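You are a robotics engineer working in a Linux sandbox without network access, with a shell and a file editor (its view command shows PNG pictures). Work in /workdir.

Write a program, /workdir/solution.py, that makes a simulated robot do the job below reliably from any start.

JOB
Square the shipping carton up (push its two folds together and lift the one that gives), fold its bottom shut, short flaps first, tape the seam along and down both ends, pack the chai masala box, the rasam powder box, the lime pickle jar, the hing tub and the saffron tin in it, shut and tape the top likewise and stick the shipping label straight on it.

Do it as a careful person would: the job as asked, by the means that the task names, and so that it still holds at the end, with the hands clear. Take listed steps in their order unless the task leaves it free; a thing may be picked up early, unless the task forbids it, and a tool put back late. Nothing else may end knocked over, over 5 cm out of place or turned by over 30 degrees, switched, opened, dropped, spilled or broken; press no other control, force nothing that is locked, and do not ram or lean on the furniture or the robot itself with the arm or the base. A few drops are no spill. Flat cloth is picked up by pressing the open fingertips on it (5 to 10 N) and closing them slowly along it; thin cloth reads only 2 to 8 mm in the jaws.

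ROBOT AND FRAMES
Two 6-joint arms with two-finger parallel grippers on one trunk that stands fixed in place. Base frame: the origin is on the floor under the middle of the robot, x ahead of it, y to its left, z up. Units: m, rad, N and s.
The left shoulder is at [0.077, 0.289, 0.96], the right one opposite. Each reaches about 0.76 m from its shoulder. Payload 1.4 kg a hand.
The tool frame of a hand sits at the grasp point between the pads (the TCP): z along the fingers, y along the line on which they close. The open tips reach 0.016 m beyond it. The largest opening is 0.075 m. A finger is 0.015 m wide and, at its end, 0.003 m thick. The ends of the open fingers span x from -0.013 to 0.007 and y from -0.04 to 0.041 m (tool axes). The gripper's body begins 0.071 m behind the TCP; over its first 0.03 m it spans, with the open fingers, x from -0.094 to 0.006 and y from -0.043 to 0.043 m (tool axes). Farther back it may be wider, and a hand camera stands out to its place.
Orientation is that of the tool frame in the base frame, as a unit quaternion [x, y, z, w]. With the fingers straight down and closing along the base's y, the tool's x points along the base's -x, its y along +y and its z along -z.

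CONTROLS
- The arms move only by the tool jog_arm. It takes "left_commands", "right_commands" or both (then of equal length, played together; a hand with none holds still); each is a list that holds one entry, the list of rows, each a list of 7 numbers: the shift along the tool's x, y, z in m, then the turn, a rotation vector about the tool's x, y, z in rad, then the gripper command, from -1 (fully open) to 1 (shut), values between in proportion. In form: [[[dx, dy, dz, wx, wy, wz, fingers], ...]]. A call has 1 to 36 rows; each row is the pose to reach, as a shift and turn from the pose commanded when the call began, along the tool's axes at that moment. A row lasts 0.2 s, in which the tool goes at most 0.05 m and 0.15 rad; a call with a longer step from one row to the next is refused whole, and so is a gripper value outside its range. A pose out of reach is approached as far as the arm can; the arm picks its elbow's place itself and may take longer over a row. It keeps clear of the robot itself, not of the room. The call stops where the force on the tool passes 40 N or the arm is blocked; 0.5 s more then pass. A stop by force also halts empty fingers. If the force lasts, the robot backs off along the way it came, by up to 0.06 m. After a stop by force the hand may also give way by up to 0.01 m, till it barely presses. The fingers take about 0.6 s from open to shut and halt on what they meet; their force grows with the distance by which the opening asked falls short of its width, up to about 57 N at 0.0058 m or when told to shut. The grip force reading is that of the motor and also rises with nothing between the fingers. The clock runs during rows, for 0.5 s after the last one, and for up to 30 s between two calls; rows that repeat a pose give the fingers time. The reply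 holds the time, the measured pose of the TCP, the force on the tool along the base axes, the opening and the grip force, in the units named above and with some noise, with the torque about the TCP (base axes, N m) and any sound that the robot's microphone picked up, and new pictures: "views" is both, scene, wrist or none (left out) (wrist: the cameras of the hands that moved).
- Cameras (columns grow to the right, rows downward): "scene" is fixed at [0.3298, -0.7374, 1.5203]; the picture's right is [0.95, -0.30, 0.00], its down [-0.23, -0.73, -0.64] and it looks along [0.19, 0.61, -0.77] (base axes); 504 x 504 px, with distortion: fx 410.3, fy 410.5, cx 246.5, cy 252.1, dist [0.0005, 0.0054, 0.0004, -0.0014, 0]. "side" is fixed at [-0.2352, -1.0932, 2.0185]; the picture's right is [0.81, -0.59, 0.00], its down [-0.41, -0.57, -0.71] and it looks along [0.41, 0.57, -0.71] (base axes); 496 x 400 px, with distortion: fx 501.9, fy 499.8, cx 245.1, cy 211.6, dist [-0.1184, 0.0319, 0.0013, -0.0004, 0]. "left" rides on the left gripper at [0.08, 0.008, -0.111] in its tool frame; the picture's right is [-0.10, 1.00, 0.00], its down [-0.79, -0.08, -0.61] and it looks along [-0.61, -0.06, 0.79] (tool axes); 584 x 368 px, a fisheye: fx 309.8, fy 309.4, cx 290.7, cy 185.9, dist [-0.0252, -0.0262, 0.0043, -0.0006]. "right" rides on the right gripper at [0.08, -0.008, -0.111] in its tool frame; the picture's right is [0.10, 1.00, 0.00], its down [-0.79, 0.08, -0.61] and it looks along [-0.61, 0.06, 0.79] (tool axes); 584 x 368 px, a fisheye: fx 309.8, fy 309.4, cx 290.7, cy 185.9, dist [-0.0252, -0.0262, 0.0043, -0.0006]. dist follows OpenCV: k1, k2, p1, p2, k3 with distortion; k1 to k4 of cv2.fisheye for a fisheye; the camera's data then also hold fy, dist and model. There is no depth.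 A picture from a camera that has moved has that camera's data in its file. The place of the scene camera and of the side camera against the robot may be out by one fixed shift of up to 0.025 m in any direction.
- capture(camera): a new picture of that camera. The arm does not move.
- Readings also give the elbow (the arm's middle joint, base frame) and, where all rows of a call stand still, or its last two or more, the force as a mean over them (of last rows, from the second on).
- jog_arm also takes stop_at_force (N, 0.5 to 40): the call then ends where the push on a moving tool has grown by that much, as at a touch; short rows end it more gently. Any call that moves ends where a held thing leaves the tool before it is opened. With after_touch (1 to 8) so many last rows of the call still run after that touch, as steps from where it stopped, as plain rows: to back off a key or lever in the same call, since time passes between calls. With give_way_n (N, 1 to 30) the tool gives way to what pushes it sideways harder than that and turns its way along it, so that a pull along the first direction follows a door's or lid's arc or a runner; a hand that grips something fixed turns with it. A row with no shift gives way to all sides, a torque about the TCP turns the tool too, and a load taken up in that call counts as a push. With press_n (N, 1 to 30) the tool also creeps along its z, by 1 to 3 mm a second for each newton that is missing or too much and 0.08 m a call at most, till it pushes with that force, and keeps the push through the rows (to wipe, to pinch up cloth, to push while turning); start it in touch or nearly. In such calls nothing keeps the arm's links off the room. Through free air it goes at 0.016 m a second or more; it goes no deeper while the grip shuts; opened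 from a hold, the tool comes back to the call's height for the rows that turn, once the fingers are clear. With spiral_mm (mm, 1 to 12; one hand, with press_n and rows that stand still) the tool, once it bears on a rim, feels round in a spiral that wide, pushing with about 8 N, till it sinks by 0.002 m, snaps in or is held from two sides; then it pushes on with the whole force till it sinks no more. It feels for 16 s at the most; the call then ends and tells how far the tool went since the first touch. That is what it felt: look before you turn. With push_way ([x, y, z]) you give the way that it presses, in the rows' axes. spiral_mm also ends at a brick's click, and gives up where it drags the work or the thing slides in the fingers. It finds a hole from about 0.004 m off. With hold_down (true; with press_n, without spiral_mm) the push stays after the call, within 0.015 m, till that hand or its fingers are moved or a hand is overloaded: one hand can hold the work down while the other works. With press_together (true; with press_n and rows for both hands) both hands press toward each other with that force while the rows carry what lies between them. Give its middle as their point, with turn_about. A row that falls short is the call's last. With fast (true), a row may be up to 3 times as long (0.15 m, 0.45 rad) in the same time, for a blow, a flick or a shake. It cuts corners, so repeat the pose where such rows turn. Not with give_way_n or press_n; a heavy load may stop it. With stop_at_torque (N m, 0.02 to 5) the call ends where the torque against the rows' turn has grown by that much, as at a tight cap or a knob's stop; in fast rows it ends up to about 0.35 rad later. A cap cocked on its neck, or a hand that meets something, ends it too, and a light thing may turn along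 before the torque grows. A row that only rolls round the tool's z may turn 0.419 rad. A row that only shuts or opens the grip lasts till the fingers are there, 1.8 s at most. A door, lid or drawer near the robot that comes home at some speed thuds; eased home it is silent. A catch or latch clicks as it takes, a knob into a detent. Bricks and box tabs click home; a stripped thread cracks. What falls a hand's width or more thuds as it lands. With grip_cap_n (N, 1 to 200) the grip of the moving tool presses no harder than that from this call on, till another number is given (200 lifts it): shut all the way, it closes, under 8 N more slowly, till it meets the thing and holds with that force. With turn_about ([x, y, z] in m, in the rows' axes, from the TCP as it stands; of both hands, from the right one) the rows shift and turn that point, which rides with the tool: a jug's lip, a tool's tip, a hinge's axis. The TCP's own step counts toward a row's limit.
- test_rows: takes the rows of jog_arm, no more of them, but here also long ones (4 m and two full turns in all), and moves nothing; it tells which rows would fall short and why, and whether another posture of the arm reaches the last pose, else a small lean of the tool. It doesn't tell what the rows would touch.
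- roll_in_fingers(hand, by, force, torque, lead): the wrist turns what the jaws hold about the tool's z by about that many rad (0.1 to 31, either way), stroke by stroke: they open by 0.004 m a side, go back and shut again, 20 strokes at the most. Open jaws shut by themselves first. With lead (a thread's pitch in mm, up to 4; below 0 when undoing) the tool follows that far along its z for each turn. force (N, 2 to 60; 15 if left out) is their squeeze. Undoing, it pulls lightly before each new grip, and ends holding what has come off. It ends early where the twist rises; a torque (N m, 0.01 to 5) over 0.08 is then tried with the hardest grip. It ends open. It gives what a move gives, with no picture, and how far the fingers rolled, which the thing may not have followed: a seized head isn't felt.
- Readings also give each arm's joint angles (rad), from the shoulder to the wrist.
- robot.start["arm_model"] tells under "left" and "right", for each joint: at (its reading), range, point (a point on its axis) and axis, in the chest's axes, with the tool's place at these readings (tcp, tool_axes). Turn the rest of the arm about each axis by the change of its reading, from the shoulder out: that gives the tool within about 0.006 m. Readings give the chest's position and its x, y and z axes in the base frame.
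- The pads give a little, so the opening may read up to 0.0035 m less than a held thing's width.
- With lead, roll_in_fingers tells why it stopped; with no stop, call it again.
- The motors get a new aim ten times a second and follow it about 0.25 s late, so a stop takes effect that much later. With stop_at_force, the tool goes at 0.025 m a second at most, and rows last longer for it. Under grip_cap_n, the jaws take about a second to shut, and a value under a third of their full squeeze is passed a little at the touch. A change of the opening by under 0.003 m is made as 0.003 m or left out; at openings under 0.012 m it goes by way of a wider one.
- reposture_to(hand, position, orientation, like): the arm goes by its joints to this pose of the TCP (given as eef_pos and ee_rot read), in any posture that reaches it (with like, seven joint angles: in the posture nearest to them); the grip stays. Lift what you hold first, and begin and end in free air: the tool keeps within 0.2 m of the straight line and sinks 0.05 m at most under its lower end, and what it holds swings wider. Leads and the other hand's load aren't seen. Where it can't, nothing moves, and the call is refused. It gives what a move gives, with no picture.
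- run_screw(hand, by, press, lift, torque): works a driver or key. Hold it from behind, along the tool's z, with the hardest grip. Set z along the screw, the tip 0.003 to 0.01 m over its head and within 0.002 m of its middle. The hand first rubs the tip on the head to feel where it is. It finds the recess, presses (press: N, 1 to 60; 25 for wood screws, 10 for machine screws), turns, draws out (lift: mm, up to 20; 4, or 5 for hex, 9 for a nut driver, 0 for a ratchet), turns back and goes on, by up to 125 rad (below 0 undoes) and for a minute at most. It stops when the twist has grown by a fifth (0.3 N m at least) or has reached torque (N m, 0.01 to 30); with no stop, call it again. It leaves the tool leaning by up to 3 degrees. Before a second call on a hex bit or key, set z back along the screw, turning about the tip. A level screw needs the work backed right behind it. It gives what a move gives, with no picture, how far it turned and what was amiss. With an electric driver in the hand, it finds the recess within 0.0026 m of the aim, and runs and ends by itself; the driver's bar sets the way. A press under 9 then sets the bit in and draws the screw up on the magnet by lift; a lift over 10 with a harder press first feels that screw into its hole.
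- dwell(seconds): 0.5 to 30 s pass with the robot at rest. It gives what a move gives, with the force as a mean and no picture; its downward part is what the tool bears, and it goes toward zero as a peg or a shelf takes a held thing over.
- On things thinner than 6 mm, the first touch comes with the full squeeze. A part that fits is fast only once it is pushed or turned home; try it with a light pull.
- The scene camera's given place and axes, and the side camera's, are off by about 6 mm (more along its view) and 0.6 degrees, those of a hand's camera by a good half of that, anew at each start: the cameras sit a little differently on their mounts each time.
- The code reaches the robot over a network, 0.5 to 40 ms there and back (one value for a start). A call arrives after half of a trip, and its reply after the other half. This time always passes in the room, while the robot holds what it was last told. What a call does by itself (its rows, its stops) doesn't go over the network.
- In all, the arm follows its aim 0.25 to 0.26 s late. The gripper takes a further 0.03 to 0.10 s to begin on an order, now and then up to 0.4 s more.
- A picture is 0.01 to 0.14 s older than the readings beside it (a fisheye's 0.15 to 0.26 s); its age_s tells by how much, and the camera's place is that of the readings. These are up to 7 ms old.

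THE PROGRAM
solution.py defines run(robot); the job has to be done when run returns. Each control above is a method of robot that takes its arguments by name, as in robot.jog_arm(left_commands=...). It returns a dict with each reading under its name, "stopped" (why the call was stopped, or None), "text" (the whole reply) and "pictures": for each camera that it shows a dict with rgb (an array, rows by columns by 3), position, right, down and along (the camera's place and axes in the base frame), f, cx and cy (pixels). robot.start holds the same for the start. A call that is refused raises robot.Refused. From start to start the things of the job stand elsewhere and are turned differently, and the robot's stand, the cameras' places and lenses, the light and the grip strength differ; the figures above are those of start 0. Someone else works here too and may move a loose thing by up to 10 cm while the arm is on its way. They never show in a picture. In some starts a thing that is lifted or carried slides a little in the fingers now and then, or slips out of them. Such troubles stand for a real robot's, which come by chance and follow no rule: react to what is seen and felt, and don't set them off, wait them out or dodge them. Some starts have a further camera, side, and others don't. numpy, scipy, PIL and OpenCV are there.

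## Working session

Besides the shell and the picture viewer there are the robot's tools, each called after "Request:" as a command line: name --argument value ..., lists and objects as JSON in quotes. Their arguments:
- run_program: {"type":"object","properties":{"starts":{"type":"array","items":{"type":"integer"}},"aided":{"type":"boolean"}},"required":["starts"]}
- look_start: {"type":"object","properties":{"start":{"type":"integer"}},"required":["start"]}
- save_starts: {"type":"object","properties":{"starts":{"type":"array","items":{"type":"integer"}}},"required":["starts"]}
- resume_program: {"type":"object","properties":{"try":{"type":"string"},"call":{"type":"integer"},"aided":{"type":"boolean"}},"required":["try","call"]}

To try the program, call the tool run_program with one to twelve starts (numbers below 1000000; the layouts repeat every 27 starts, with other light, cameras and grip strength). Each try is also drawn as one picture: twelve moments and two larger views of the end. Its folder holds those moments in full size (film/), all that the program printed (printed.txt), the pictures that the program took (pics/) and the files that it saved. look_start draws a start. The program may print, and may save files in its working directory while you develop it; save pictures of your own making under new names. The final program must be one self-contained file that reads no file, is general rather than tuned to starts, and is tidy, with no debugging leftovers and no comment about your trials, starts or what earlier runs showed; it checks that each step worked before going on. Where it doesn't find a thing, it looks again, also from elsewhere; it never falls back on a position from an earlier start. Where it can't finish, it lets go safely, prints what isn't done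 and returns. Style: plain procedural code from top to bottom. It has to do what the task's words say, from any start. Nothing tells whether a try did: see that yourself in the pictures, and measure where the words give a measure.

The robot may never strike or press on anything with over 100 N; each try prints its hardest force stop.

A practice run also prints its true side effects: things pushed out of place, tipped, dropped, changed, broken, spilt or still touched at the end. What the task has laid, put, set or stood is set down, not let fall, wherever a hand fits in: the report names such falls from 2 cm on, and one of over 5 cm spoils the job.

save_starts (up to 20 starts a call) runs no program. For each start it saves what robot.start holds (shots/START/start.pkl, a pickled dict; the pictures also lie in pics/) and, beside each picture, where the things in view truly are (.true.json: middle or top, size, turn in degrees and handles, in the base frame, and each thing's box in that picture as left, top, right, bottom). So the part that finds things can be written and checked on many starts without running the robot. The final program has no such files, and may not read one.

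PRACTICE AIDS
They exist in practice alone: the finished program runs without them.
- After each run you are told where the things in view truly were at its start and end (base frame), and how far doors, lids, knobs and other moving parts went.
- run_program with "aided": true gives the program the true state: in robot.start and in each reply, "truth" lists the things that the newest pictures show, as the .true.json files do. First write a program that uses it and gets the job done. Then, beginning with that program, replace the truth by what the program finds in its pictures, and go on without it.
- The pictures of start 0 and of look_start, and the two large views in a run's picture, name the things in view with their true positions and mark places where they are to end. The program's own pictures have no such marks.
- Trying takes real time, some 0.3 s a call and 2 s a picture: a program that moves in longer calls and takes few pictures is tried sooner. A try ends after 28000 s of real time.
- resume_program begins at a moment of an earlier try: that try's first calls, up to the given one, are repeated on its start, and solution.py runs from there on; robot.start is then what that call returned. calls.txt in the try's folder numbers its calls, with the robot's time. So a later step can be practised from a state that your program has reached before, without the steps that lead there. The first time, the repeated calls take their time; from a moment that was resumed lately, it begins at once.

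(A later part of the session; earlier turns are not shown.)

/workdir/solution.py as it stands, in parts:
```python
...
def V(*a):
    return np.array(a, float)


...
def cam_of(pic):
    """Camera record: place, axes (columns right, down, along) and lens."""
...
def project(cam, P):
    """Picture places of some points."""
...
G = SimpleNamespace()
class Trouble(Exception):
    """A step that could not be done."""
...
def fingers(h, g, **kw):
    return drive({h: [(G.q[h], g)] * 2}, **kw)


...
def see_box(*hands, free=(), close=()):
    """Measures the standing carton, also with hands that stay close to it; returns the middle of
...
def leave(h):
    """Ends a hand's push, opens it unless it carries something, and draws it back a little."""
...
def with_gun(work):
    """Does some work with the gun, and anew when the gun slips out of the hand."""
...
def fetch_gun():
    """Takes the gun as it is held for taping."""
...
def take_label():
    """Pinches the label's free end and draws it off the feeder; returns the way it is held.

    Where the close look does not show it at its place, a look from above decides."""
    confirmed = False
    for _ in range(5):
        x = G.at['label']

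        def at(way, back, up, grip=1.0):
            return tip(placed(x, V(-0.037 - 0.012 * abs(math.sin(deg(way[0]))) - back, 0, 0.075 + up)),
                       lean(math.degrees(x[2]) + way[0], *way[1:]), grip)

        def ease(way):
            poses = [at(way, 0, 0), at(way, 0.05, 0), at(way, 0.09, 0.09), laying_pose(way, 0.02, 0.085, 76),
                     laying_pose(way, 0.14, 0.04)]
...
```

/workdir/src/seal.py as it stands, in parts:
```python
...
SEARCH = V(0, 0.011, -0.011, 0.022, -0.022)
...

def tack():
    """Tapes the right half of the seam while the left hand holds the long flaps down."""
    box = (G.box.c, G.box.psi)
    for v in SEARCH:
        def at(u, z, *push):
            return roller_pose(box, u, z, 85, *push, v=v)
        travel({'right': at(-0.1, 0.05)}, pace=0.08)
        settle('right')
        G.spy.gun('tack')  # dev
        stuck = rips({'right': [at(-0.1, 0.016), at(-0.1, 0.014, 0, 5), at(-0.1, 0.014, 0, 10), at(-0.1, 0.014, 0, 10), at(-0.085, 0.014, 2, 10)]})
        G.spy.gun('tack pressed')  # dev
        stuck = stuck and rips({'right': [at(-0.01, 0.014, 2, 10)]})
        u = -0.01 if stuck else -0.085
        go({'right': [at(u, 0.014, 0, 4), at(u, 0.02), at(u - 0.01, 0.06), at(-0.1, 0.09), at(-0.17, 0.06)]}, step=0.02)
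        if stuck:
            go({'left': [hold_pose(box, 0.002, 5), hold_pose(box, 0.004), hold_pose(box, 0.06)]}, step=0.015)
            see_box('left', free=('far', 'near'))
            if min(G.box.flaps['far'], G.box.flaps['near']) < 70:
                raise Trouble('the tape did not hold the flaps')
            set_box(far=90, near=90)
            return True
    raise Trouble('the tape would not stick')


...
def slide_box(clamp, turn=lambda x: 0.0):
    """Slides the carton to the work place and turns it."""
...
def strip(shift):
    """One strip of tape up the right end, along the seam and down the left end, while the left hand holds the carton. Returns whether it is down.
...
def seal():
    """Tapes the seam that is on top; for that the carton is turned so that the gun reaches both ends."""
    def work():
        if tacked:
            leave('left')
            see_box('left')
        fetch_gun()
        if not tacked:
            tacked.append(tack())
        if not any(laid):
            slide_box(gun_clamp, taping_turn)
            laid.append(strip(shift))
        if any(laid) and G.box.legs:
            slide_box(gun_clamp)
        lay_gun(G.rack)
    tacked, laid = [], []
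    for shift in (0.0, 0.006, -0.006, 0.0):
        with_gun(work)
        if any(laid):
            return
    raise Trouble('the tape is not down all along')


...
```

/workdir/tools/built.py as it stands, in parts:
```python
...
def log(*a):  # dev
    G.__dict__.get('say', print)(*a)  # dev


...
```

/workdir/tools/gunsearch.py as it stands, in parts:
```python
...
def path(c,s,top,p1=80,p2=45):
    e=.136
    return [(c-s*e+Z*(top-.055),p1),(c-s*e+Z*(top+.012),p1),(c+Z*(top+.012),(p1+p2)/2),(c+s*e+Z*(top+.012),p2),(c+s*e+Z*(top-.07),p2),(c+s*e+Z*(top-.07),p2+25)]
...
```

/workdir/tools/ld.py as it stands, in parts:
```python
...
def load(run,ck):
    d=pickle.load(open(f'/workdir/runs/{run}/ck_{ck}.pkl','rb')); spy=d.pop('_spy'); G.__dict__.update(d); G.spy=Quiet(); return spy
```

```bash
cd /workdir; python3 - <<'E'
p='src/seal.py'; s=open(p).read()
def sub(a,b):
    global s
    assert s.count(a)==1,a
    s=s.replace(a,b)
sub('''def tack():
    """Tapes the right half of the seam while the left hand holds the long flaps down."""
    box = (G.box.c, G.box.psi)
    for v in SEARCH:''','''def tack(shift):
    """Tapes the right half of the seam while the left hand holds the long flaps down. Returns whether the tape stuck."""
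    box = (G.box.c, G.box.psi)
    for v in shift + SEARCH:''')
sub("""            return True
    raise Trouble('the tape would not stick')""","""            return True
    return False""")
sub('''    """Tapes the seam that is on top; for that the carton is turned so that the gun reaches both ends."""
    def work():
        if tacked:
            leave('left')
            see_box('left')
        fetch_gun()
        if not tacked:
            tacked.append(tack())
        if not any(laid):
            slide_box(gun_clamp, taping_turn)
            laid.append(strip(shift))
''','''    """Tapes the seam that is on top; for that the carton is turned so that the gun reaches both ends.

    Where the tape does not take, the gun is laid down and gripped anew, since it may have slid in the fingers."""
    def work():
        if any(tacked):
            leave('left')
            see_box('left')
        elif tacked:
            see_box('right')
        fetch_gun()
        if not any(tacked):
            tacked.append(tack(-0.011 * min(len(tacked), 2)))
        if any(tacked) and not any(laid):
            slide_box(gun_clamp, taping_turn)
            laid.append(strip((0.0, 0.006, -0.006)[len(laid) % 3]))
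''')
sub("    for shift in (0.0, 0.006, -0.006, 0.0):\n        with_gun(work)","    for _ in range(5):\n        with_gun(work)")
open(p,'w').write(s)
E
python3 tools/build.py final; diff solution.py bak/final_134.py; awk 'length>120' solution.py | wc -l; python3 -c "import solution"; grep -n "^def see_box" -A30 solution.py; cp -r src bak/src_136; cp solution.py bak/final_136.py
```

```text
2344,2346c2344,2345
< def tack(shift):
<     """Tapes the right half of the seam while the left hand holds the long flaps down. Returns
<     whether the tape stuck."""
---
> def tack():
>     """Tapes the right half of the seam while the left hand holds the long flaps down."""
2348c2347
<     for v in shift + SEARCH:
---
>     for v in SEARCH:
2365c2364
<     return False
---
>     raise Trouble('the tape would not stick')
2519,2521c2518
<     """Tapes the seam that is on top; for that the carton is turned so that the gun reaches both ends.
< 
<     Where the tape does not take, the gun is laid down and gripped anew, since it may have slid in the fingers."""
---
>     """Tapes the seam that is on top; for that the carton is turned so that the gun reaches both ends."""
2523c2520
<         if any(tacked):
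---
>         if tacked:
2526,2527d2522
<         elif tacked:
<             see_box('right')
2529,2531c2524,2526
<         if not any(tacked):
<             tacked.append(tack(-0.011 * min(len(tacked), 2)))
<         if any(tacked) and not any(laid):
---
>         if not tacked:
>             tacked.append(tack())
>         if not any(laid):
2533c2528
<             laid.append(strip((0.0, 0.006, -0.006)[len(laid) % 3]))
---
>             laid.append(strip(shift))
2538c2533
<     for _ in range(5):
---
>     for shift in (0.0, 0.006, -0.006, 0.0):
0
1321:def see_box(*hands, free=(), close=()):
1322-    """Measures the standing carton, also with hands that stay close to it; returns the middle of
1323-    its rim and its turn."""
1324-    cams = look(*hands) + [snap(h) for h in close]
1325-    best = fit_box(cams, G.box.legs, free)
1326-    if min(best[1:]) < 0.94:
1327-        tries = [fit_box(cams, G.box.legs, free, (*(G.box.c[:2] + d), G.box.psi), 3.0)
1328-                 for d in ((0, 0), (0.06, 0), (-0.06, 0), (0, 0.06), (0, -0.06))]
1329-        best = max([best] + tries, key=lambda e: e[1] + e[2])
1330-    G.box.sure = min(best[1:])
1331-    set_box(**best[0])
1332-    return G.box.c, G.box.psi
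1333-
1334-
1335-def tape_seen(way):
1336-    """What the last look showed at some distances along the seam from its middle and on down the end walls: tape (1),
1337-    bare card (-1) or neither."""
1338-    A, u = rot(Z, G.box.psi), np.clip(way, -0.122, 0.122)
1339-    across = V(-0.045, -0.012, 0.012, 0.045)[:, None]
1340-    P = G.box.c + np.stack(np.broadcast_arrays(across, u, 0.002 - np.abs(way - u)), -1) @ A.T
1341-    out = np.where((way == u)[:, None], Z, np.sign(u)[:, None] * (A @ Y))
1342-    tape, bare = np.zeros((2, len(way)), bool)
1343-    for cam in G.cams:
1344-        brown(cam)
1345-        px, to = project(cam, P), cam['p'] - P[1]
1346-        rb, rg = sample(cam['rb'], px), sample(cam['rg'], px)
1347-        card = is_card(rb, rg) & in_view(cam, px, 2) & (sample(unhidden(cam), px) > 0.9)
1348-        shown = card[0] & card[3] & ((to * out).sum(1) > 0.2 * np.linalg.norm(to, axis=1))
1349-        more = rb[1:3].max(0) - np.maximum(rb[0], rb[3])
1350-        tape, bare = tape | (shown & (more > 0.13)), bare | (shown & card[1] & card[2])
1351-    return np.where(tape, 1, -1 * bare)
```

Request:
run_program --starts '[173,200,167,172]'

```text
start 173: the program ran to its end; ended at 1174 s after 709 calls; force stops 0; side effects: none; picture: runs/136_start173/film.png
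truly, at the start (base frame, m): shipping carton middle [0.454, -0.17, 0.742], turned -103.0 degrees; chai masala box middle [0.296, 0.034, 0.777], turned -31.0 degrees; shipping carton inside top [0.41, -0.16, 0.828], turned -103.0 degrees; rasam powder box middle [0.467, 0.039, 0.777], turned 90.0 degrees; lime pickle jar middle [0.434, 0.175, 0.775], turned 84.0 degrees; hing tub middle [0.31, 0.129, 0.771], turned -20.0 degrees; saffron tin middle [0.629, 0.196, 0.758], turned 125.0 degrees; shipping label middle [0.568, 0.049, 0.815], turned -69.0 degrees; shipping carton left bottom flap middle [0.374, -0.116, 0.749], turned to 0.0 degrees (shut 90.0, open 0.0); shipping carton front bottom flap middle [0.362, -0.149, 0.742], turned to 0.0 degrees (shut 90.0, open 0.0); shipping carton left wall middle [0.462, -0.136, 0.749], turned to 2.0 degrees (shut 90.0, open 0.0); shipping carton back bottom flap middle [0.324, -0.314, 0.752], turned to 0.0 degrees (shut 90.0, open 0.0); shipping carton right bottom flap middle [0.32, -0.35, 0.745], turned to -0.0 degrees (shut 90.0, open 0.0); shipping carton back wall middle [0.416, -0.336, 0.752], turned to 178.0 degrees (shut 90.0, open 0.0); shipping carton left top flap middle [0.549, -0.156, 0.749], turned to 0.0 degrees (shut 90.0, open 0.0); shipping carton right wall middle [0.408, -0.37, 0.745], turned to 2.0 degrees (shut 90.0, open 0.0)
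truly, at the end (base frame, m): shipping carton middle [0.479, -0.068, 0.792], turned -50.0 degrees; shipping label middle [0.441, -0.101, 0.845], turned -142.0 degrees; shipping carton left top flap middle [0.362, -0.063, 0.839], turned to 89.8 degrees (shut 90.0, open 0.0); shipping carton left wall middle [0.335, -0.03, 0.792], turned to 89.7 degrees (shut 90.0, open 0.0); shipping carton back top flap middle [0.379, -0.152, 0.843], turned to 89.9 degrees (shut 90.0, open 0.0); shipping carton back wall middle [0.346, -0.179, 0.792], turned to 90.3 degrees (shut 90.0, open 0.0); shipping carton right top flap middle [0.462, -0.184, 0.839], turned to 89.8 degrees (shut 90.0, open 0.0); shipping carton front top flap middle [0.446, -0.096, 0.843], turned to 90.1 degrees (shut 90.0, open 0.0); shipping carton back bottom flap middle [0.379, -0.152, 0.742], turned to 90.0 degrees (shut 90.0, open 0.0); shipping carton right wall middle [0.49, -0.218, 0.792], turned to 89.7 degrees (shut 90.0, open 0.0); label feeder middle [0.592, 0.058, 0.777], turned -69.0 degrees; red tape gun middle [0.5, -0.559, 0.769], turned 37.0 degrees
truly, parts that move: shipping carton left bottom flap turns from 90 (shut) to 0 (open) degrees: 0 at the start, 0 to 95.6 on the way, 89.7 at the end; shipping carton front bottom flap turns from 90 (shut) to 0 (open) degrees: 0 at the start, -1.5 to 90.3 on the way, 90 at the end; shipping carton left wall turns from 90 (shut) to 0 (open) degrees: 2 at the start, 2 to 103.5 on the way, 89.7 at the end; shipping carton back bottom flap turns from 90 (shut) to 0 (open) degrees: 0 at the start, -15.9 to 90.3 on the way, 90 at the end; shipping carton right bottom flap turns from 90 (shut) to 0 (open) degrees: -0 at the start, -0 to 100.7 on the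 way, 89.7 at the end; shipping carton back wall turns from 90 (shut) to 0 (open) degrees: 178 at the start, 45 to 178 on the way, 90.3 at the end; shipping carton left top flap turns from 90 (shut) to 0 (open) degrees: 0 at the start, 0 to 94.1 on the way, 89.8 at the end; shipping carton right wall turns from 90 (shut) to 0 (open) degrees: 2 at the start, 2 to 135 on the way, 89.7 at the end
The carton is packed, taped and labelled.

start 200: the program ran to its end; ended at 1090 s after 652 calls; force stops 0; side effects: none; picture: runs/136_start200/film.png
truly, at the start (base frame, m): chai masala box middle [0.296, 0.034, 0.777], turned -31.0 degrees; shipping carton inside top [0.41, -0.16, 0.828], turned -103.0 degrees; rasam powder box middle [0.467, 0.039, 0.777], turned 90.0 degrees; lime pickle jar middle [0.434, 0.175, 0.775], turned 84.0 degrees; hing tub middle [0.31, 0.129, 0.771], turned -20.0 degrees; saffron tin middle [0.629, 0.196, 0.758], turned 125.0 degrees; shipping label middle [0.568, 0.049, 0.815], turned -69.0 degrees; shipping carton front bottom flap middle [0.362, -0.149, 0.742], turned to 0.0 degrees (shut 90.0, open 0.0); shipping carton left bottom flap middle [0.374, -0.116, 0.749], turned to 0.0 degrees (shut 90.0, open 0.0); shipping carton back bottom flap middle [0.324, -0.314, 0.752], turned to 0.0 degrees (shut 90.0, open 0.0); shipping carton left wall middle [0.462, -0.136, 0.749], turned to 2.0 degrees (shut 90.0, open 0.0); shipping carton right bottom flap middle [0.32, -0.35, 0.745], turned to -0.0 degrees (shut 90.0, open 0.0); shipping carton back wall middle [0.416, -0.336, 0.752], turned to 178.0 degrees (shut 90.0, open 0.0); shipping carton right wall middle [0.408, -0.37, 0.745], turned to 2.0 degrees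 (shut 90.0, open 0.0); shipping carton left top flap middle [0.549, -0.156, 0.749], turned to 0.0 degrees (shut 90.0, open 0.0); shipping carton front top flap middle [0.545, -0.191, 0.742], turned to 0.0 degrees (shut 90.0, open 0.0)
truly, at the end (base frame, m): shipping carton middle [0.479, -0.066, 0.792], turned -50.0 degrees; shipping label middle [0.445, -0.095, 0.845], turned -142.0 degrees; shipping carton left top flap middle [0.36, -0.061, 0.839], turned to 89.9 degrees (shut 90.0, open 0.0); shipping carton back top flap middle [0.377, -0.147, 0.843], turned to 90.0 degrees (shut 90.0, open 0.0); shipping carton left wall middle [0.333, -0.028, 0.792], turned to 91.4 degrees (shut 90.0, open 0.0); shipping carton back wall middle [0.344, -0.175, 0.792], turned to 88.6 degrees (shut 90.0, open 0.0); shipping carton right top flap middle [0.464, -0.18, 0.839], turned to 89.9 degrees (shut 90.0, open 0.0); shipping carton front top flap middle [0.446, -0.094, 0.843], turned to 90.2 degrees (shut 90.0, open 0.0); shipping carton right wall middle [0.491, -0.213, 0.792], turned to 91.4 degrees (shut 90.0, open 0.0); label feeder middle [0.592, 0.058, 0.777], turned -69.0 degrees; red tape gun middle [0.505, -0.558, 0.769], turned 37.0 degrees
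truly, parts that move: shipping carton front bottom flap turns from 90 (shut) to 0 (open) degrees: 0 at the start, -1.5 to 90.3 on the way, 90 at the end; shipping carton left bottom flap turns from 90 (shut) to 0 (open) degrees: 0 at the start, -0.1 to 94.9 on the way, 89.7 at the end; shipping carton back bottom flap turns from 90 (shut) to 0 (open) degrees: 0 at the start, -24.1 to 90.3 on the way, 90 at the end; shipping carton left wall turns from 90 (shut) to 0 (open) degrees: 2 at the start, 2 to 99.9 on the way, 91.4 at the end; shipping carton right bottom flap turns from 90 (shut) to 0 (open) degrees: -0 at the start, -0.3 to 98.9 on the way, 89.7 at the end; shipping carton back wall turns from 90 (shut) to 0 (open) degrees: 178 at the start, 45 to 178 on the way, 88.6 at the end; shipping carton right wall turns from 90 (shut) to 0 (open) degrees: 2 at the start, 2 to 135 on the way, 91.4 at the end; shipping carton left top flap turns from 90 (shut) to 0 (open) degrees: 0 at the start, -0.7 to 95.3 on the way, 89.9 at the end
The carton is packed, taped and labelled.

start 167: the program ran to its end; ended at 1006 s after 599 calls; force stops 0; side effects: none; picture: runs/136_start167/film.png
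truly, at the start (base frame, m): shipping carton middle [0.478, -0.105, 0.742], turned -90.0 degrees; chai masala box middle [0.479, 0.19, 0.777], turned -68.0 degrees; shipping carton inside top [0.433, -0.105, 0.828], turned -90.0 degrees; rasam powder box middle [0.333, 0.112, 0.777], turned 81.0 degrees; lime pickle jar middle [0.588, 0.282, 0.775], turned -138.0 degrees; hing tub middle [0.658, 0.027, 0.771], turned -71.0 degrees; saffron tin middle [0.469, 0.352, 0.758], turned 96.0 degrees; shipping label middle [0.603, 0.14, 0.815], turned -90.0 degrees; shipping carton left bottom flap middle [0.388, -0.07, 0.749], turned to 0.0 degrees (shut 90.0, open 0.0); shipping carton front bottom flap middle [0.384, -0.105, 0.742], turned to 0.0 degrees (shut 90.0, open 0.0); shipping carton left wall middle [0.478, -0.07, 0.749], turned to 2.0 degrees (shut 90.0, open 0.0); shipping carton back bottom flap middle [0.384, -0.275, 0.752], turned to 0.0 degrees (shut 90.0, open 0.0); shipping carton right bottom flap middle [0.388, -0.31, 0.745], turned to -0.0 degrees (shut 90.0, open 0.0); shipping carton back wall middle [0.478, -0.275, 0.752], turned to 178.0 degrees (shut 90.0, open 0.0); shipping carton left top flap middle [0.568, -0.07, 0.749], turned to 0.0 degrees (shut 90.0, open 0.0); shipping carton front top flap middle [0.572, -0.105, 0.742], turned to 0.0 degrees (shut 90.0, open 0.0)
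truly, at the end (base frame, m): shipping carton middle [0.482, -0.065, 0.792], turned -48.0 degrees; shipping label middle [0.445, -0.092, 0.845], turned -136.0 degrees; shipping carton left top flap middle [0.363, -0.065, 0.839], turned to 89.9 degrees (shut 90.0, open 0.0); shipping carton left wall middle [0.335, -0.032, 0.792], turned to 91.0 degrees (shut 90.0, open 0.0); shipping carton back top flap middle [0.383, -0.151, 0.843], turned to 90.0 degrees (shut 90.0, open 0.0); shipping carton back wall middle [0.351, -0.18, 0.792], turned to 89.0 degrees (shut 90.0, open 0.0); shipping carton front top flap middle [0.45, -0.094, 0.843], turned to 90.2 degrees (shut 90.0, open 0.0); shipping carton right top flap middle [0.47, -0.18, 0.839], turned to 89.9 degrees (shut 90.0, open 0.0); shipping carton back bottom flap middle [0.383, -0.151, 0.742], turned to 90.0 degrees (shut 90.0, open 0.0); shipping carton right wall middle [0.499, -0.213, 0.792], turned to 91.0 degrees (shut 90.0, open 0.0); red tape gun middle [0.494, -0.524, 0.769], turned 10.0 degrees; label feeder middle [0.629, 0.14, 0.777], turned -90.0 degrees
truly, parts that move: shipping carton left bottom flap turns from 90 (shut) to 0 (open) degrees: 0 at the start, 0 to 96 on the way, 89.7 at the end; shipping carton front bottom flap turns from 90 (shut) to 0 (open) degrees: 0 at the start, -1.5 to 90.3 on the way, 90 at the end; shipping carton left wall turns from 90 (shut) to 0 (open) degrees: 2 at the start, 2 to 103.1 on the way, 91 at the end; shipping carton back bottom flap turns from 90 (shut) to 0 (open) degrees: 0 at the start, -26.4 to 90.3 on the way, 90 at the end; shipping carton right bottom flap turns from 90 (shut) to 0 (open) degrees: -0 at the start, -0 to 98.5 on the way,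 89.7 at the end; shipping carton back wall turns from 90 (shut) to 0 (open) degrees: 178 at the start, 45 to 178 on the way, 89 at the end; shipping carton left top flap turns from 90 (shut) to 0 (open) degrees: 0 at the start, -0.2 to 96.6 on the way, 89.9 at the end; shipping carton front top flap turns from 90 (shut) to 0 (open) degrees: 0 at the start, -0.5 to 90.3 on the way, 90.2 at the end
The carton is packed, taped and labelled.

start 172: the simulator could not run this start; take another
```

```bash
cd /workdir; python3 - <<'E'
import glob, os, json, numpy as np, cv2, sys
sys.path.insert(0,'/workdir/bak')
import final_136 as S
runs=[r for r in sorted(glob.glob('runs/13[456]_*')) if r!='runs/135_start173' and glob.glob(r+'/film/11_*')]
print(runs)
def tag(im,r): cv2.putText(im,r[5:],(5,18),0,.55,(0,255,255),2); return im
def grid(t,n):
    t=t+[np.zeros_like(t[0])]*(-len(t)%n)
    return np.vstack([np.hstack(t[i:i+n]) for i in range(0,len(t),n)])
A=[];B=[]
for r in runs:
    a=cv2.imread(glob.glob(r+'/film/11_*')[0])[60:400,130:520]
    b=cv2.imread(sorted(glob.glob(r+'/pics/*_left.png'))[-1])[14:354,60:524]
    A.append(tag(cv2.resize(np.hstack([a,b]),None,fx=.72,fy=.72,interpolation=cv2.INTER_AREA),r))
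    names=sorted(os.path.basename(f)[:-4] for f in glob.glob(r+'/pics/*.png'))
    pairs=[i for i in range(len(names)-2) if names[i].endswith('left') and names[i+1].endswith('right') and names[i+2].endswith('scene') and int(names[i+1][:3])==int(names[i][:3])+1]
    i=pairs[-3]; row=[]
    for k,w in ((2,65),(3,50)):
        cam=S.cam_of(json.load(open(f'{r}/pics/{names[i+k]}.json')))
        u,v=S.project(cam,S.V(.44,-.12,.85)).astype(int)
        im=cv2.copyMakeBorder(cv2.imread(f'{r}/pics/{names[i+k]}.png'),100,100,100,100,0)[v+100-w:v+100+w,u+100-w:u+100+w]
        row.append(cv2.resize(im,(260,260),interpolation=cv2.INTER_CUBIC))
    B.append(tag(np.clip(np.hstack(row).astype(float)*1.3,0,255).astype(np.uint8),r))
cv2.imwrite('v/a.png',grid(A,3)); cv2.imwrite('v/b.png',grid(B,3))
E
awk '{printf "%s%s", ($4=="capture"?"C":"."), (NR%100==0?"\n":"")}' runs/136_start173/calls.txt; echo; awk '{printf "%s%s", ($4=="capture"?"C":"."), (NR%100==0?"\n":"")}' runs/135_start173/calls.txt; echo; cmp solution.py bak/final_136.py && cmp solution.py runs/136_start200/solution.py && echo same
```

```text
['runs/134_start162', 'runs/134_start178', 'runs/134_start182', 'runs/134_start184', 'runs/135_start164', 'runs/135_start169', 'runs/135_start177', 'runs/136_start167', 'runs/136_start173', 'runs/136_start200']
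C............CCC.CC.CC.CCCC...CCC..............CCC................CCC..................CCCC.........
CCCC................CCCC......CCCC.....CCCC....CCCC........CCC.....CCC.....CCCC........CCC....CCC...
.........CCC......CCC...CCC.................................CCC......CCC.........CCCC........CCCC...
..CCCC...CCC...............CCC...CCC................CCC..CCC................CCC...CCC...............
.CCC...CCC................CCC...............CCC.CCCC......CCC.....CCC.......CCCC........CCC....CCC..
..........CCC......CCC...CCC................................CCC........CCC...CCC...........CCC....CC
C............................CCC.........CCCC.C.C.CCC..CCC.......CCC..................CCCC...CCC....
.........
C............CCC.CC.CC.CCCC...CCC..............CCC................CCC................CCCC.........CC
CC................CCCC......CCCC.....CCCC....CCCC........CCC.....CCC.......CCCC........CCC....CCC...
........CCC......CCC...CCC.................................CCC......CCC.........CCCC........CCCC....
.CCCC...CCC................CCC...CCC..............CCC.CCC................CCC..CCC..............CCC..
CCC.................CCC.CCCC........CCC.....CCC.....CCCC........CCC....CCC..........................
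..............CCC.CCC............
same
```

View /workdir/v/a.png

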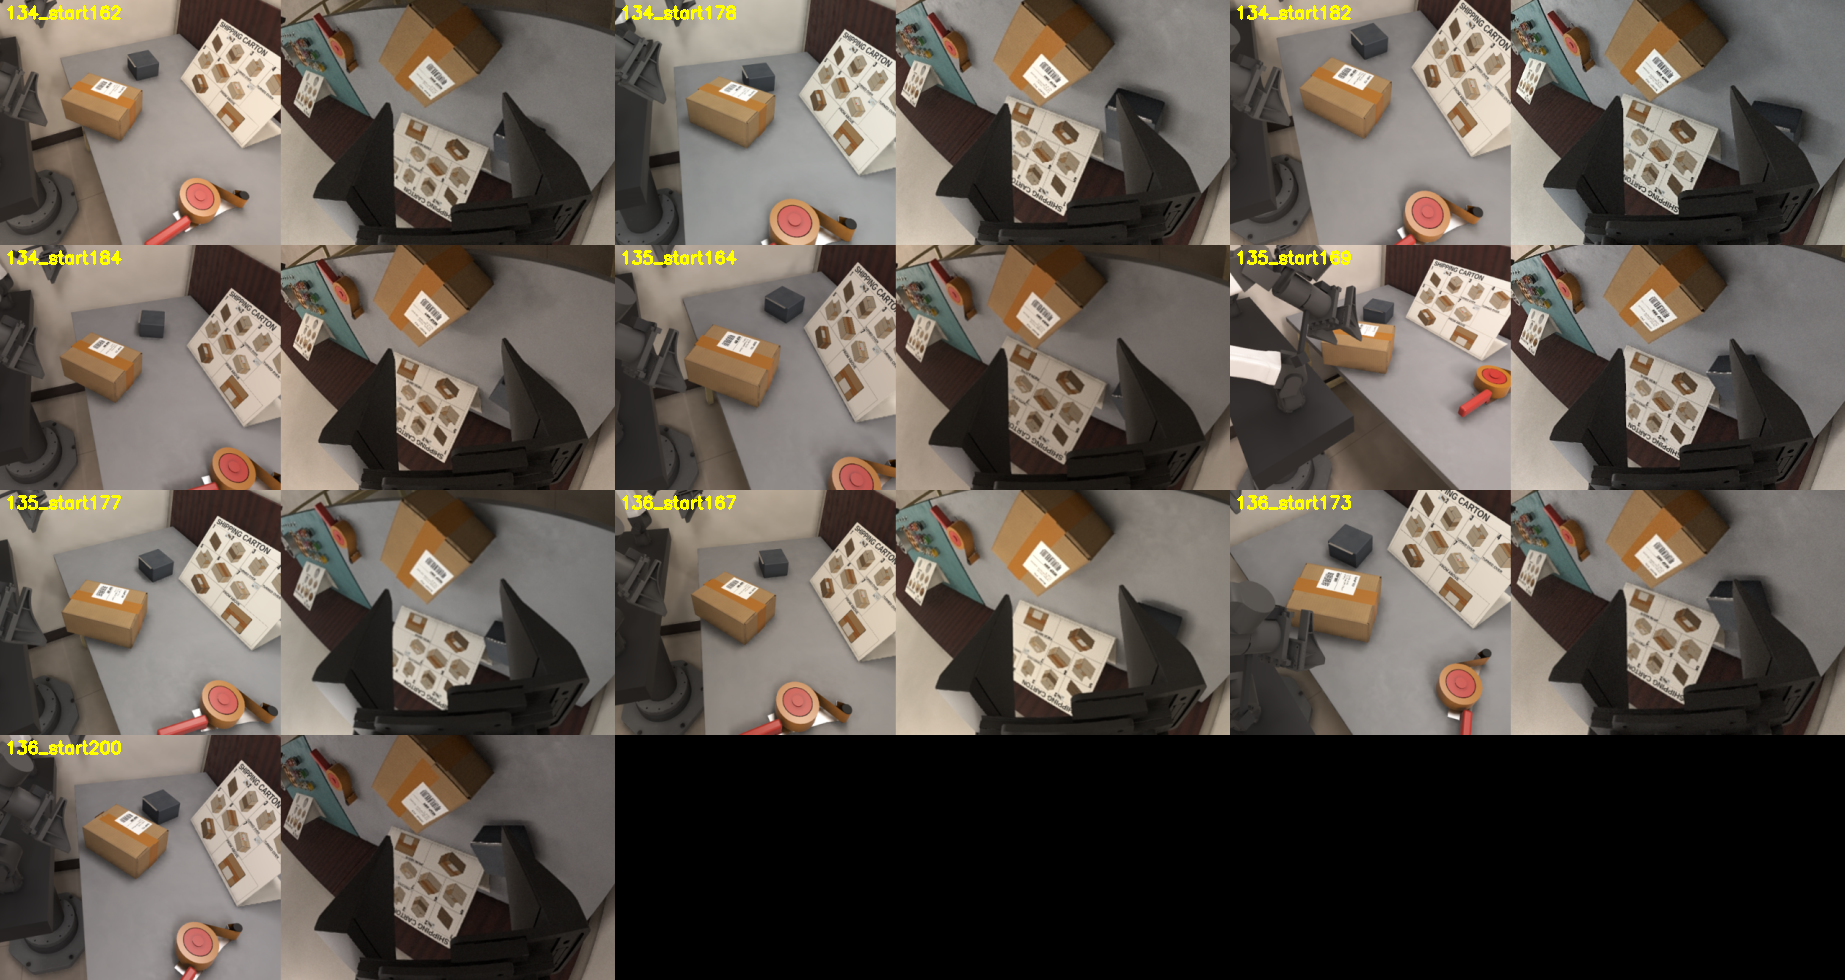

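View /workdir/v/b.png

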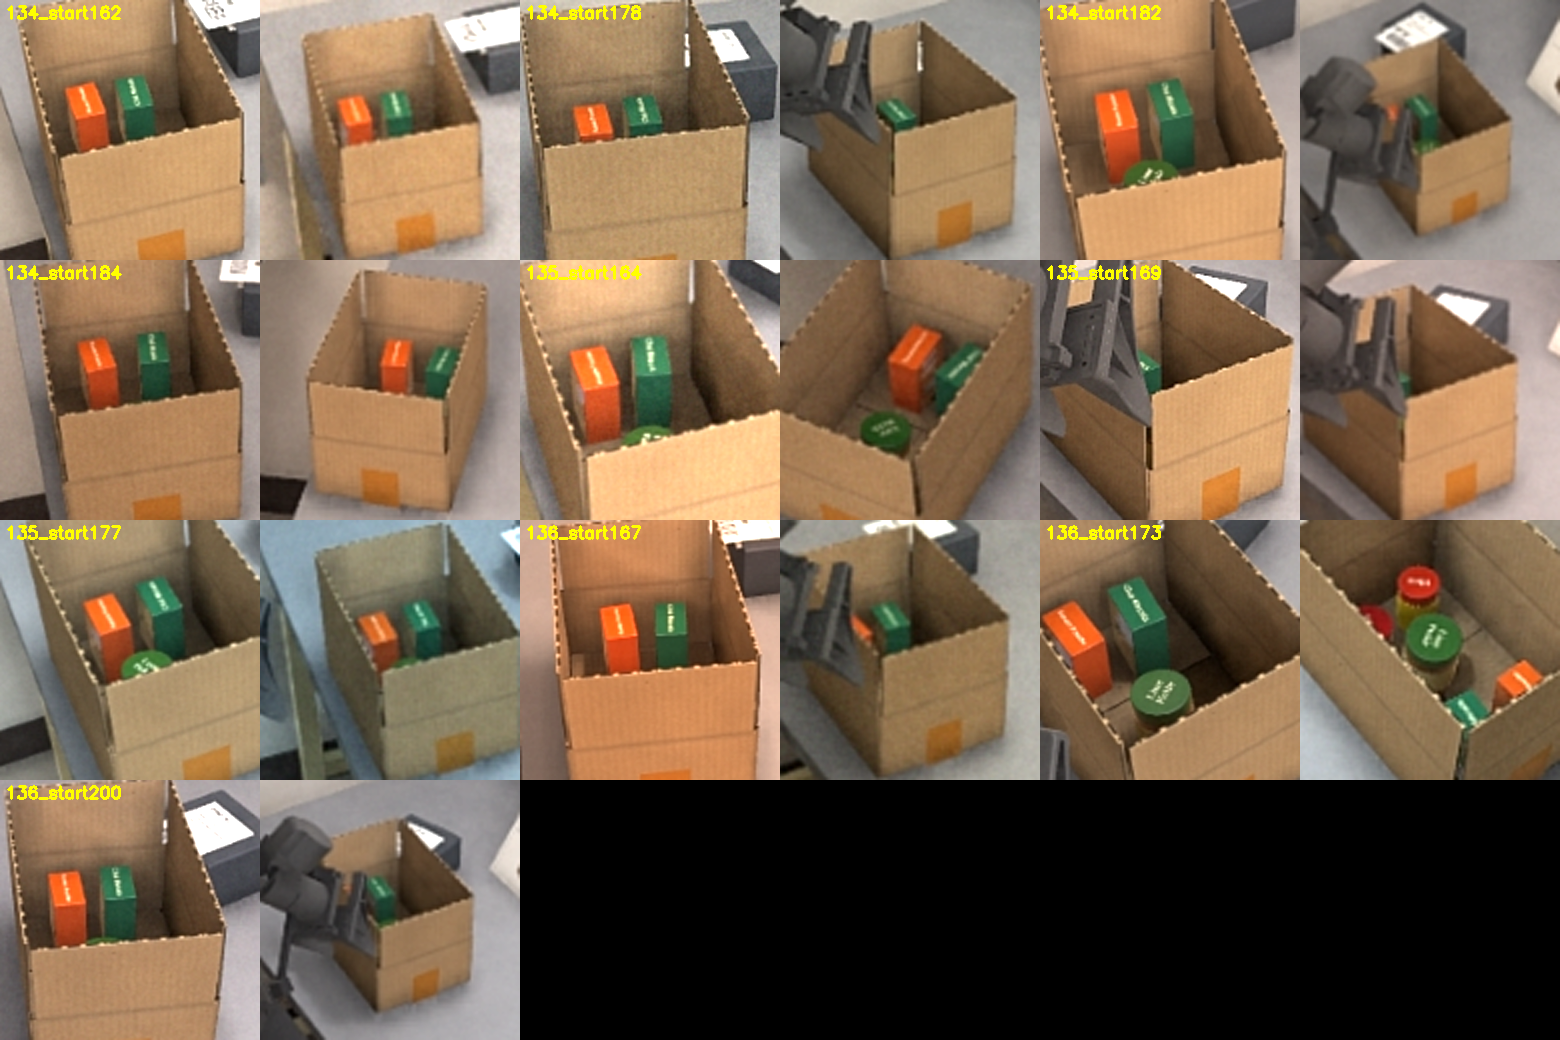

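```bash
cd /workdir; grep -h "ckpt 4" runs/131_start*/log.txt; cat tools/build.py | tail -30
```

```text
[152 298s] == ckpt 4 call 152 02:28:58 cpu 11
[168 318s] == ckpt 4 call 168 02:29:13 cpu 12
[192 353s] == ckpt 4 call 192 02:29:32 cpu 13
[180 334s] == ckpt 4 call 180 02:29:19 cpu 13
#!/usr/bin/env python
"""build.py final | build.py 'devrun args'  -> solution.py ; always writes tools/built.py (dev, importable)"""
import sys,re
from wrap import wrap,prose
ORDER='geo motion space vision calib things carton scene handling erect fold seal pack job'.split()
def join(dev):
    imports,body=[],[]
    for m in ORDER+['harness']*dev:
        out=[]
        for l in open(f'/workdir/src/{m}.py').read().split('\n'):
            if re.match(r'from (%s) import \*'%'|'.join(ORDER),l): continue
            if re.match(r'(import|from) \S+',l): imports.append(l); continue
            if l.rstrip().endswith('# dev') and not dev: continue
            out.append(l)
        body.append('\n'.join(out).strip('\n'))
    std=sorted({l for l in imports if re.match(r'(import|from) (math|re|types|itertools|pickle)',l)},key=lambda l:(l[0]=='f',l)); rest=sorted(set(imports)-set(std),key=lambda l:(l[0]=='f',l))
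    head=open('/workdir/src/head.txt').read()
    return re.sub(r'\n{4,}','\n\n\n',head+'\n'.join(std)+'\n\n'+'\n'.join(rest)+'\n\n'+'\n\n\n'.join(body)+'\n')
open('/workdir/tools/built.py','w').write(join(True))
if len(sys.argv)>1:
    open('/workdir/solution.py','w').write(wrap(prose(join(False)).replace('import least_squares\nfrom scipy.optimize import minimize','import least_squares, minimize')) if sys.argv[1]=='final' else join(True)+(open(sys.argv[2]).read() if len(sys.argv)>2 else '')+f'\ndef run(robot):\n    devrun(robot,{sys.argv[1]})\n')
```

```bash
cd /workdir; grep "ckpt 4" runs/131_start*/log.txt; cat > /tmp/force.py <<'E'

_tack, _n = tack, []
def tack(shift):
    _n.append(1)
    r = _tack(0.05 if len(_n) == 1 else shift)
    log('   TACK', len(_n), shift, r)
    return r
E
R=$(grep -l "ckpt 4 call 152" runs/131_start*/log.txt | cut -d/ -f2); echo $R; python3 tools/build.py "last=4,src='$R',first=4" /tmp/force.py; tail -5 solution.py
```

```text
runs/131_start151/log.txt:[152 298s] == ckpt 4 call 152 02:28:58 cpu 11
runs/131_start159/log.txt:[168 318s] == ckpt 4 call 168 02:29:13 cpu 12
runs/131_start27022/log.txt:[192 353s] == ckpt 4 call 192 02:29:32 cpu 13
runs/131_start54021/log.txt:[180 334s] == ckpt 4 call 180 02:29:19 cpu 13
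131_start151
    log('   TACK', len(_n), shift, r)
    return r

def run(robot):
    devrun(robot,last=4,src='131_start151',first=4)
```

Request:
resume_program --try "131_start151" --call 152 --aided true

```text
start 151: the program ran to its end; ended at 551 s after 131 calls; force stops 6, the hardest at 44 N; side effects: none; picture: runs/137_start151/film.png
truly, at the start (base frame, m): shipping carton middle [0.395, -0.131, 0.742], turned -94.0 degrees; chai masala box middle [0.545, 0.207, 0.777], turned -155.0 degrees; shipping carton inside top [0.351, -0.128, 0.828], turned -94.0 degrees; rasam powder box middle [0.287, 0.25, 0.777], turned 90.0 degrees; lime pickle jar middle [0.268, 0.074, 0.775], turned 79.0 degrees; hing tub middle [0.357, 0.19, 0.771], turned -21.0 degrees; saffron tin middle [0.411, 0.117, 0.758], turned -74.0 degrees; shipping label middle [0.553, 0.09, 0.815], turned -90.0 degrees; shipping carton left bottom flap middle [0.308, -0.09, 0.749], turned to 0.0 degrees (shut 90.0, open 0.0); shipping carton front bottom flap middle [0.302, -0.125, 0.742], turned to 0.0 degrees (shut 90.0, open 0.0); shipping carton left wall middle [0.398, -0.096, 0.749], turned to 2.0 degrees (shut 90.0, open 0.0); shipping carton back bottom flap middle [0.291, -0.294, 0.752], turned to 0.0 degrees (shut 90.0, open 0.0); shipping carton back wall middle [0.385, -0.3, 0.752], turned to 178.0 degrees (shut 90.0, open 0.0); shipping carton right bottom flap middle [0.293, -0.33, 0.745], turned to -0.0 degrees (shut 90.0, open 0.0); shipping carton left top flap middle [0.487, -0.101, 0.749], turned to 0.0 degrees (shut 90.0, open 0.0); shipping carton front top flap middle [0.489, -0.137, 0.742], turned to 0.0 degrees (shut 90.0, open 0.0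)
truly, at the end (base frame, m): shipping carton middle [0.35, -0.139, 0.876], turned -91.0 degrees; chai masala box middle [0.545, 0.207, 0.777], turned -155.0 degrees; shipping carton inside top [0.437, -0.141, 0.921], turned -91.0 degrees; rasam powder box middle [0.287, 0.25, 0.777], turned 90.0 degrees; lime pickle jar middle [0.268, 0.074, 0.775], turned 79.0 degrees; hing tub middle [0.357, 0.19, 0.771], turned -21.0 degrees; saffron tin middle [0.411, 0.117, 0.758], turned -74.0 degrees; shipping label middle [0.553, 0.09, 0.815], turned -90.0 degrees; red tape gun middle [0.434, -0.656, 0.769], turned 27.0 degrees; shipping carton left wall middle [0.439, -0.017, 0.876], turned to 91.6 degrees (shut 90.0, open 0.0); shipping carton left bottom flap middle [0.44, -0.06, 0.923], turned to 89.8 degrees (shut 90.0, open 0.0); shipping carton front bottom flap middle [0.393, -0.14, 0.927], turned to 90.1 degrees (shut 90.0, open 0.0); shipping carton left top flap middle [0.439, -0.017, 0.787], turned to -0.1 degrees (shut 90.0, open 0.0); shipping carton back bottom flap middle [0.481, -0.137, 0.927], turned to 90.1 degrees (shut 90.0, open 0.0); shipping carton front top flap middle [0.35, -0.139, 0.783], turned to 0.1 degrees (shut 90.0, open 0.0); mustard cup middle [0.368, -1.08, 0.761], turned 0.0 degrees
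truly, parts that move: shipping carton left bottom flap turns from 90 (shut) to 0 (open) degrees: 0 at the start, 0 to 94.3 on the way, 89.8 at the end; shipping carton front bottom flap turns from 90 (shut) to 0 (open) degrees: 0 at the start, -1.5 to 90.3 on the way, 90.1 at the end; shipping carton left wall turns from 90 (shut) to 0 (open) degrees: 2 at the start, 2 to 101.9 on the way, 91.6 at the end; shipping carton back bottom flap turns from 90 (shut) to 0 (open) degrees: 0 at the start, -25.8 to 90.3 on the way, 90.1 at the end; shipping carton back wall turns from 90 (shut) to 0 (open) degrees: 178 at the start, 45 to 178 on the way, 88.4 at the end; shipping carton right bottom flap turns from 90 (shut) to 0 (open) degrees: -0 at the start, -0 to 98.9 on the way, 89.8 at the end; shipping carton left top flap turns from 90 (shut) to 0 (open) degrees: 0 at the start, -0.1 to 0 on the way, -0.1 at the end; shipping carton front top flap turns from 90 (shut) to 0 (open) degrees: 0 at the start, -1.3 to 1.4 on the way, 0.1 at the end
```

```bash
cd /workdir; cp bak/final_136.py solution.py; cut -c1-170 runs/137_start151/log.txt | grep -v "gun leg\|gun top"
```

```text
[152 298s] == 4 taping the bottom
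[158 310s]    found gun [ 0.429 -0.649  0.458] 0.99 0.76
[158 310s]      err gun [-1.  2.] 0 tilt 0
[162 315s]    gripped gun 0.0217 57.8
[163 316s]    lifted gun 0.0217
[166 326s]      gun tack true-model vuz [-0.  1. -6.] tilt 88 89 roller [ 46. -99.  46.]
[167 329s]      gun tack pressed true-model vuz [ 0. -1. -2.] tilt 90 90 roller [ 51. -75.  15.]
[171 335s]      gun tack true-model vuz [-0.  1. -6.] tilt 89 90 roller [ 62. -98.  50.]
[172 338s]      gun tack pressed true-model vuz [ 1. -1. -2.] tilt 90 90 roller [ 59. -75.  15.]
[176 344s]      gun tack true-model vuz [-0.  0. -6.] tilt 90 90 roller [  39. -100.   52.]
[177 347s]      gun tack pressed true-model vuz [ 1. -1. -2.] tilt 90 90 roller [ 37. -75.  16.]
[181 354s]      gun tack true-model vuz [-0. -1. -6.] tilt 89 90 roller [  74. -104.   51.]
[182 356s]      gun tack pressed true-model vuz [ 1. -1. -2.] tilt 90 90 roller [ 70. -78.  15.]
[185 362s]      gun tack true-model vuz [-0. -1. -6.] tilt 89 90 roller [  29. -101.   50.]
[186 365s]      gun tack pressed true-model vuz [ 1. -2. -2.] tilt 90 90 roller [ 28. -76.  16.]
[187 368s]    TACK 1 -0 False
[194 380s]      err gun [-5. -2.] -7 tilt 0
[198 391s]    box [ 0.447 -0.132] 5 0.98/0.98 err [-6.  2.] 3 | frontB=85
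[204 403s]    found gun [ 0.434 -0.646  0.554] 1 0.74
[204 403s]      err gun [-2.  2.] 0 tilt 0
[208 408s]    gripped gun 0.0217 57.1
[209 409s]    lifted gun 0.0217
[211 417s]      gun tack true-model vuz [-1. -1. -5.] tilt 89 90 roller [ -11. -101.   50.]
[212 420s]    >> heard: rip, rip
[212 420s]      gun tack pressed true-model vuz [ 1. -2. -2.] tilt 90 91 roller [-10. -77.  16.]
[214 426s]    >> heard: rip, snap
[217 429s]      gun tack true-model vuz [-1.  1. -5.] tilt 89 90 roller [  2. -98.  53.]
[218 432s]    >> heard: rip, rip
[218 432s]      gun tack pressed true-model vuz [-0. -1. -2.] tilt 90 90 roller [ -2. -76.  16.]
[219 435s]    >> heard: rip, rip
[220 438s]    >> heard: snap
[224 443s]    box [ 0.449 -0.13 ] 1 far=95 near=86 1.00/0.97 err [-2.  4.] -1 | 
[224 443s]    TACK 2 -0.011 True
[227 453s]    short of [3. 2. 2.] [ 6.  2. -2.]
[231 458s]    box [ 0.437 -0.139] 45 0.99/0.99 err [-0.  1.] 0 | 
[236 465s]      gun before sight true-model vuz [-2. -0. -6.] tilt 89 90 roller [  1. -20.  40.]
[236 465s]    sighted [6. 2. 3.] [ 0.8 -1.7] 0.9158 0.6406
[236 465s]      gun sighted true-model vuz [ 1.  4. -5.] tilt 89 89 roller [ -6. -25.  38.]
[245 479s]    >> heard: rip
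[247 482s]    >> heard: rip
[252 490s]    >> heard: rip
[253 493s]    >> heard: rip, rip
[254 496s]    >> heard: rip, rip
[255 500s]    >> heard: rip, rip
[259 506s]    >> heard: rip
[261 508s]    >> heard: rip
[262 510s]    >> heard: rip
[264 515s]    >> heard: snap
[269 523s]    box [ 0.439 -0.14 ] 46 0.99/0.98 err [-1.  1.] 0 | 
[269 523s]    laid True         ++++++++++++++++++++++++++++++-    ++++++++++++++++++++++
[272 532s]    short of [ 0. -0.  1.] [ 7. -2. -1.]
[273 533s]    short of [ 1. -1.  1.] [ 2. -2. -1.]
[277 538s]    box [ 0.435 -0.131] -2 1.00/0.96 err [-1.  5.] -1 | 
[283 551s]      err gun [-4.  3.] -2 tilt 0
[283 551s] == ckpt 5 call 283 05:10:18 cpu 4
```

```bash
cd /workdir; grep -ci "stop" runs/137_start151/log.txt; grep -i "stop" runs/131_start151/log.txt | cut -c1-90; cmp solution.py runs/136_start200/solution.py && echo "solution.py = tested final build"; python3 -c "import solution; print(solution.run)"; grep -nE "devrun|pickle|truth|# dev" solution.py | wc -l
```

```text
0
[49 92s]    >> stopped in row 13 (right hand): the force on the tool passed its limit at 4
[53 96s]    >> stopped in row 2 (right hand): the force on the tool passed its limit at 42
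[56 98s]    >> stopped in row 4 (right hand): the force on the tool passed its limit at 40
[59 101s]    >> stopped in row 4 (right hand): the force on the tool passed its limit at 4
[62 106s]    >> stopped in row 13 (right hand): the force on the tool passed its limit at 
[65 108s]    >> stopped in row 3 (right hand): the force on the tool passed its limit at 4
solution.py = tested final build
<function run at 0x7fb2129b7380>
2
```

```bash
cd /workdir; grep -nE "devrun|pickle|truth|# dev" solution.py
```

```text
940:         'lime pickle jar': (0.052, 0.052, 0.07, True, 'lime cream'),
2586:SLOTS = [(0.029, FAR_END, SMALL), (-0.031, FAR_END, SMALL), (-0.002, MIDDLE, ('lime pickle jar',)),
```

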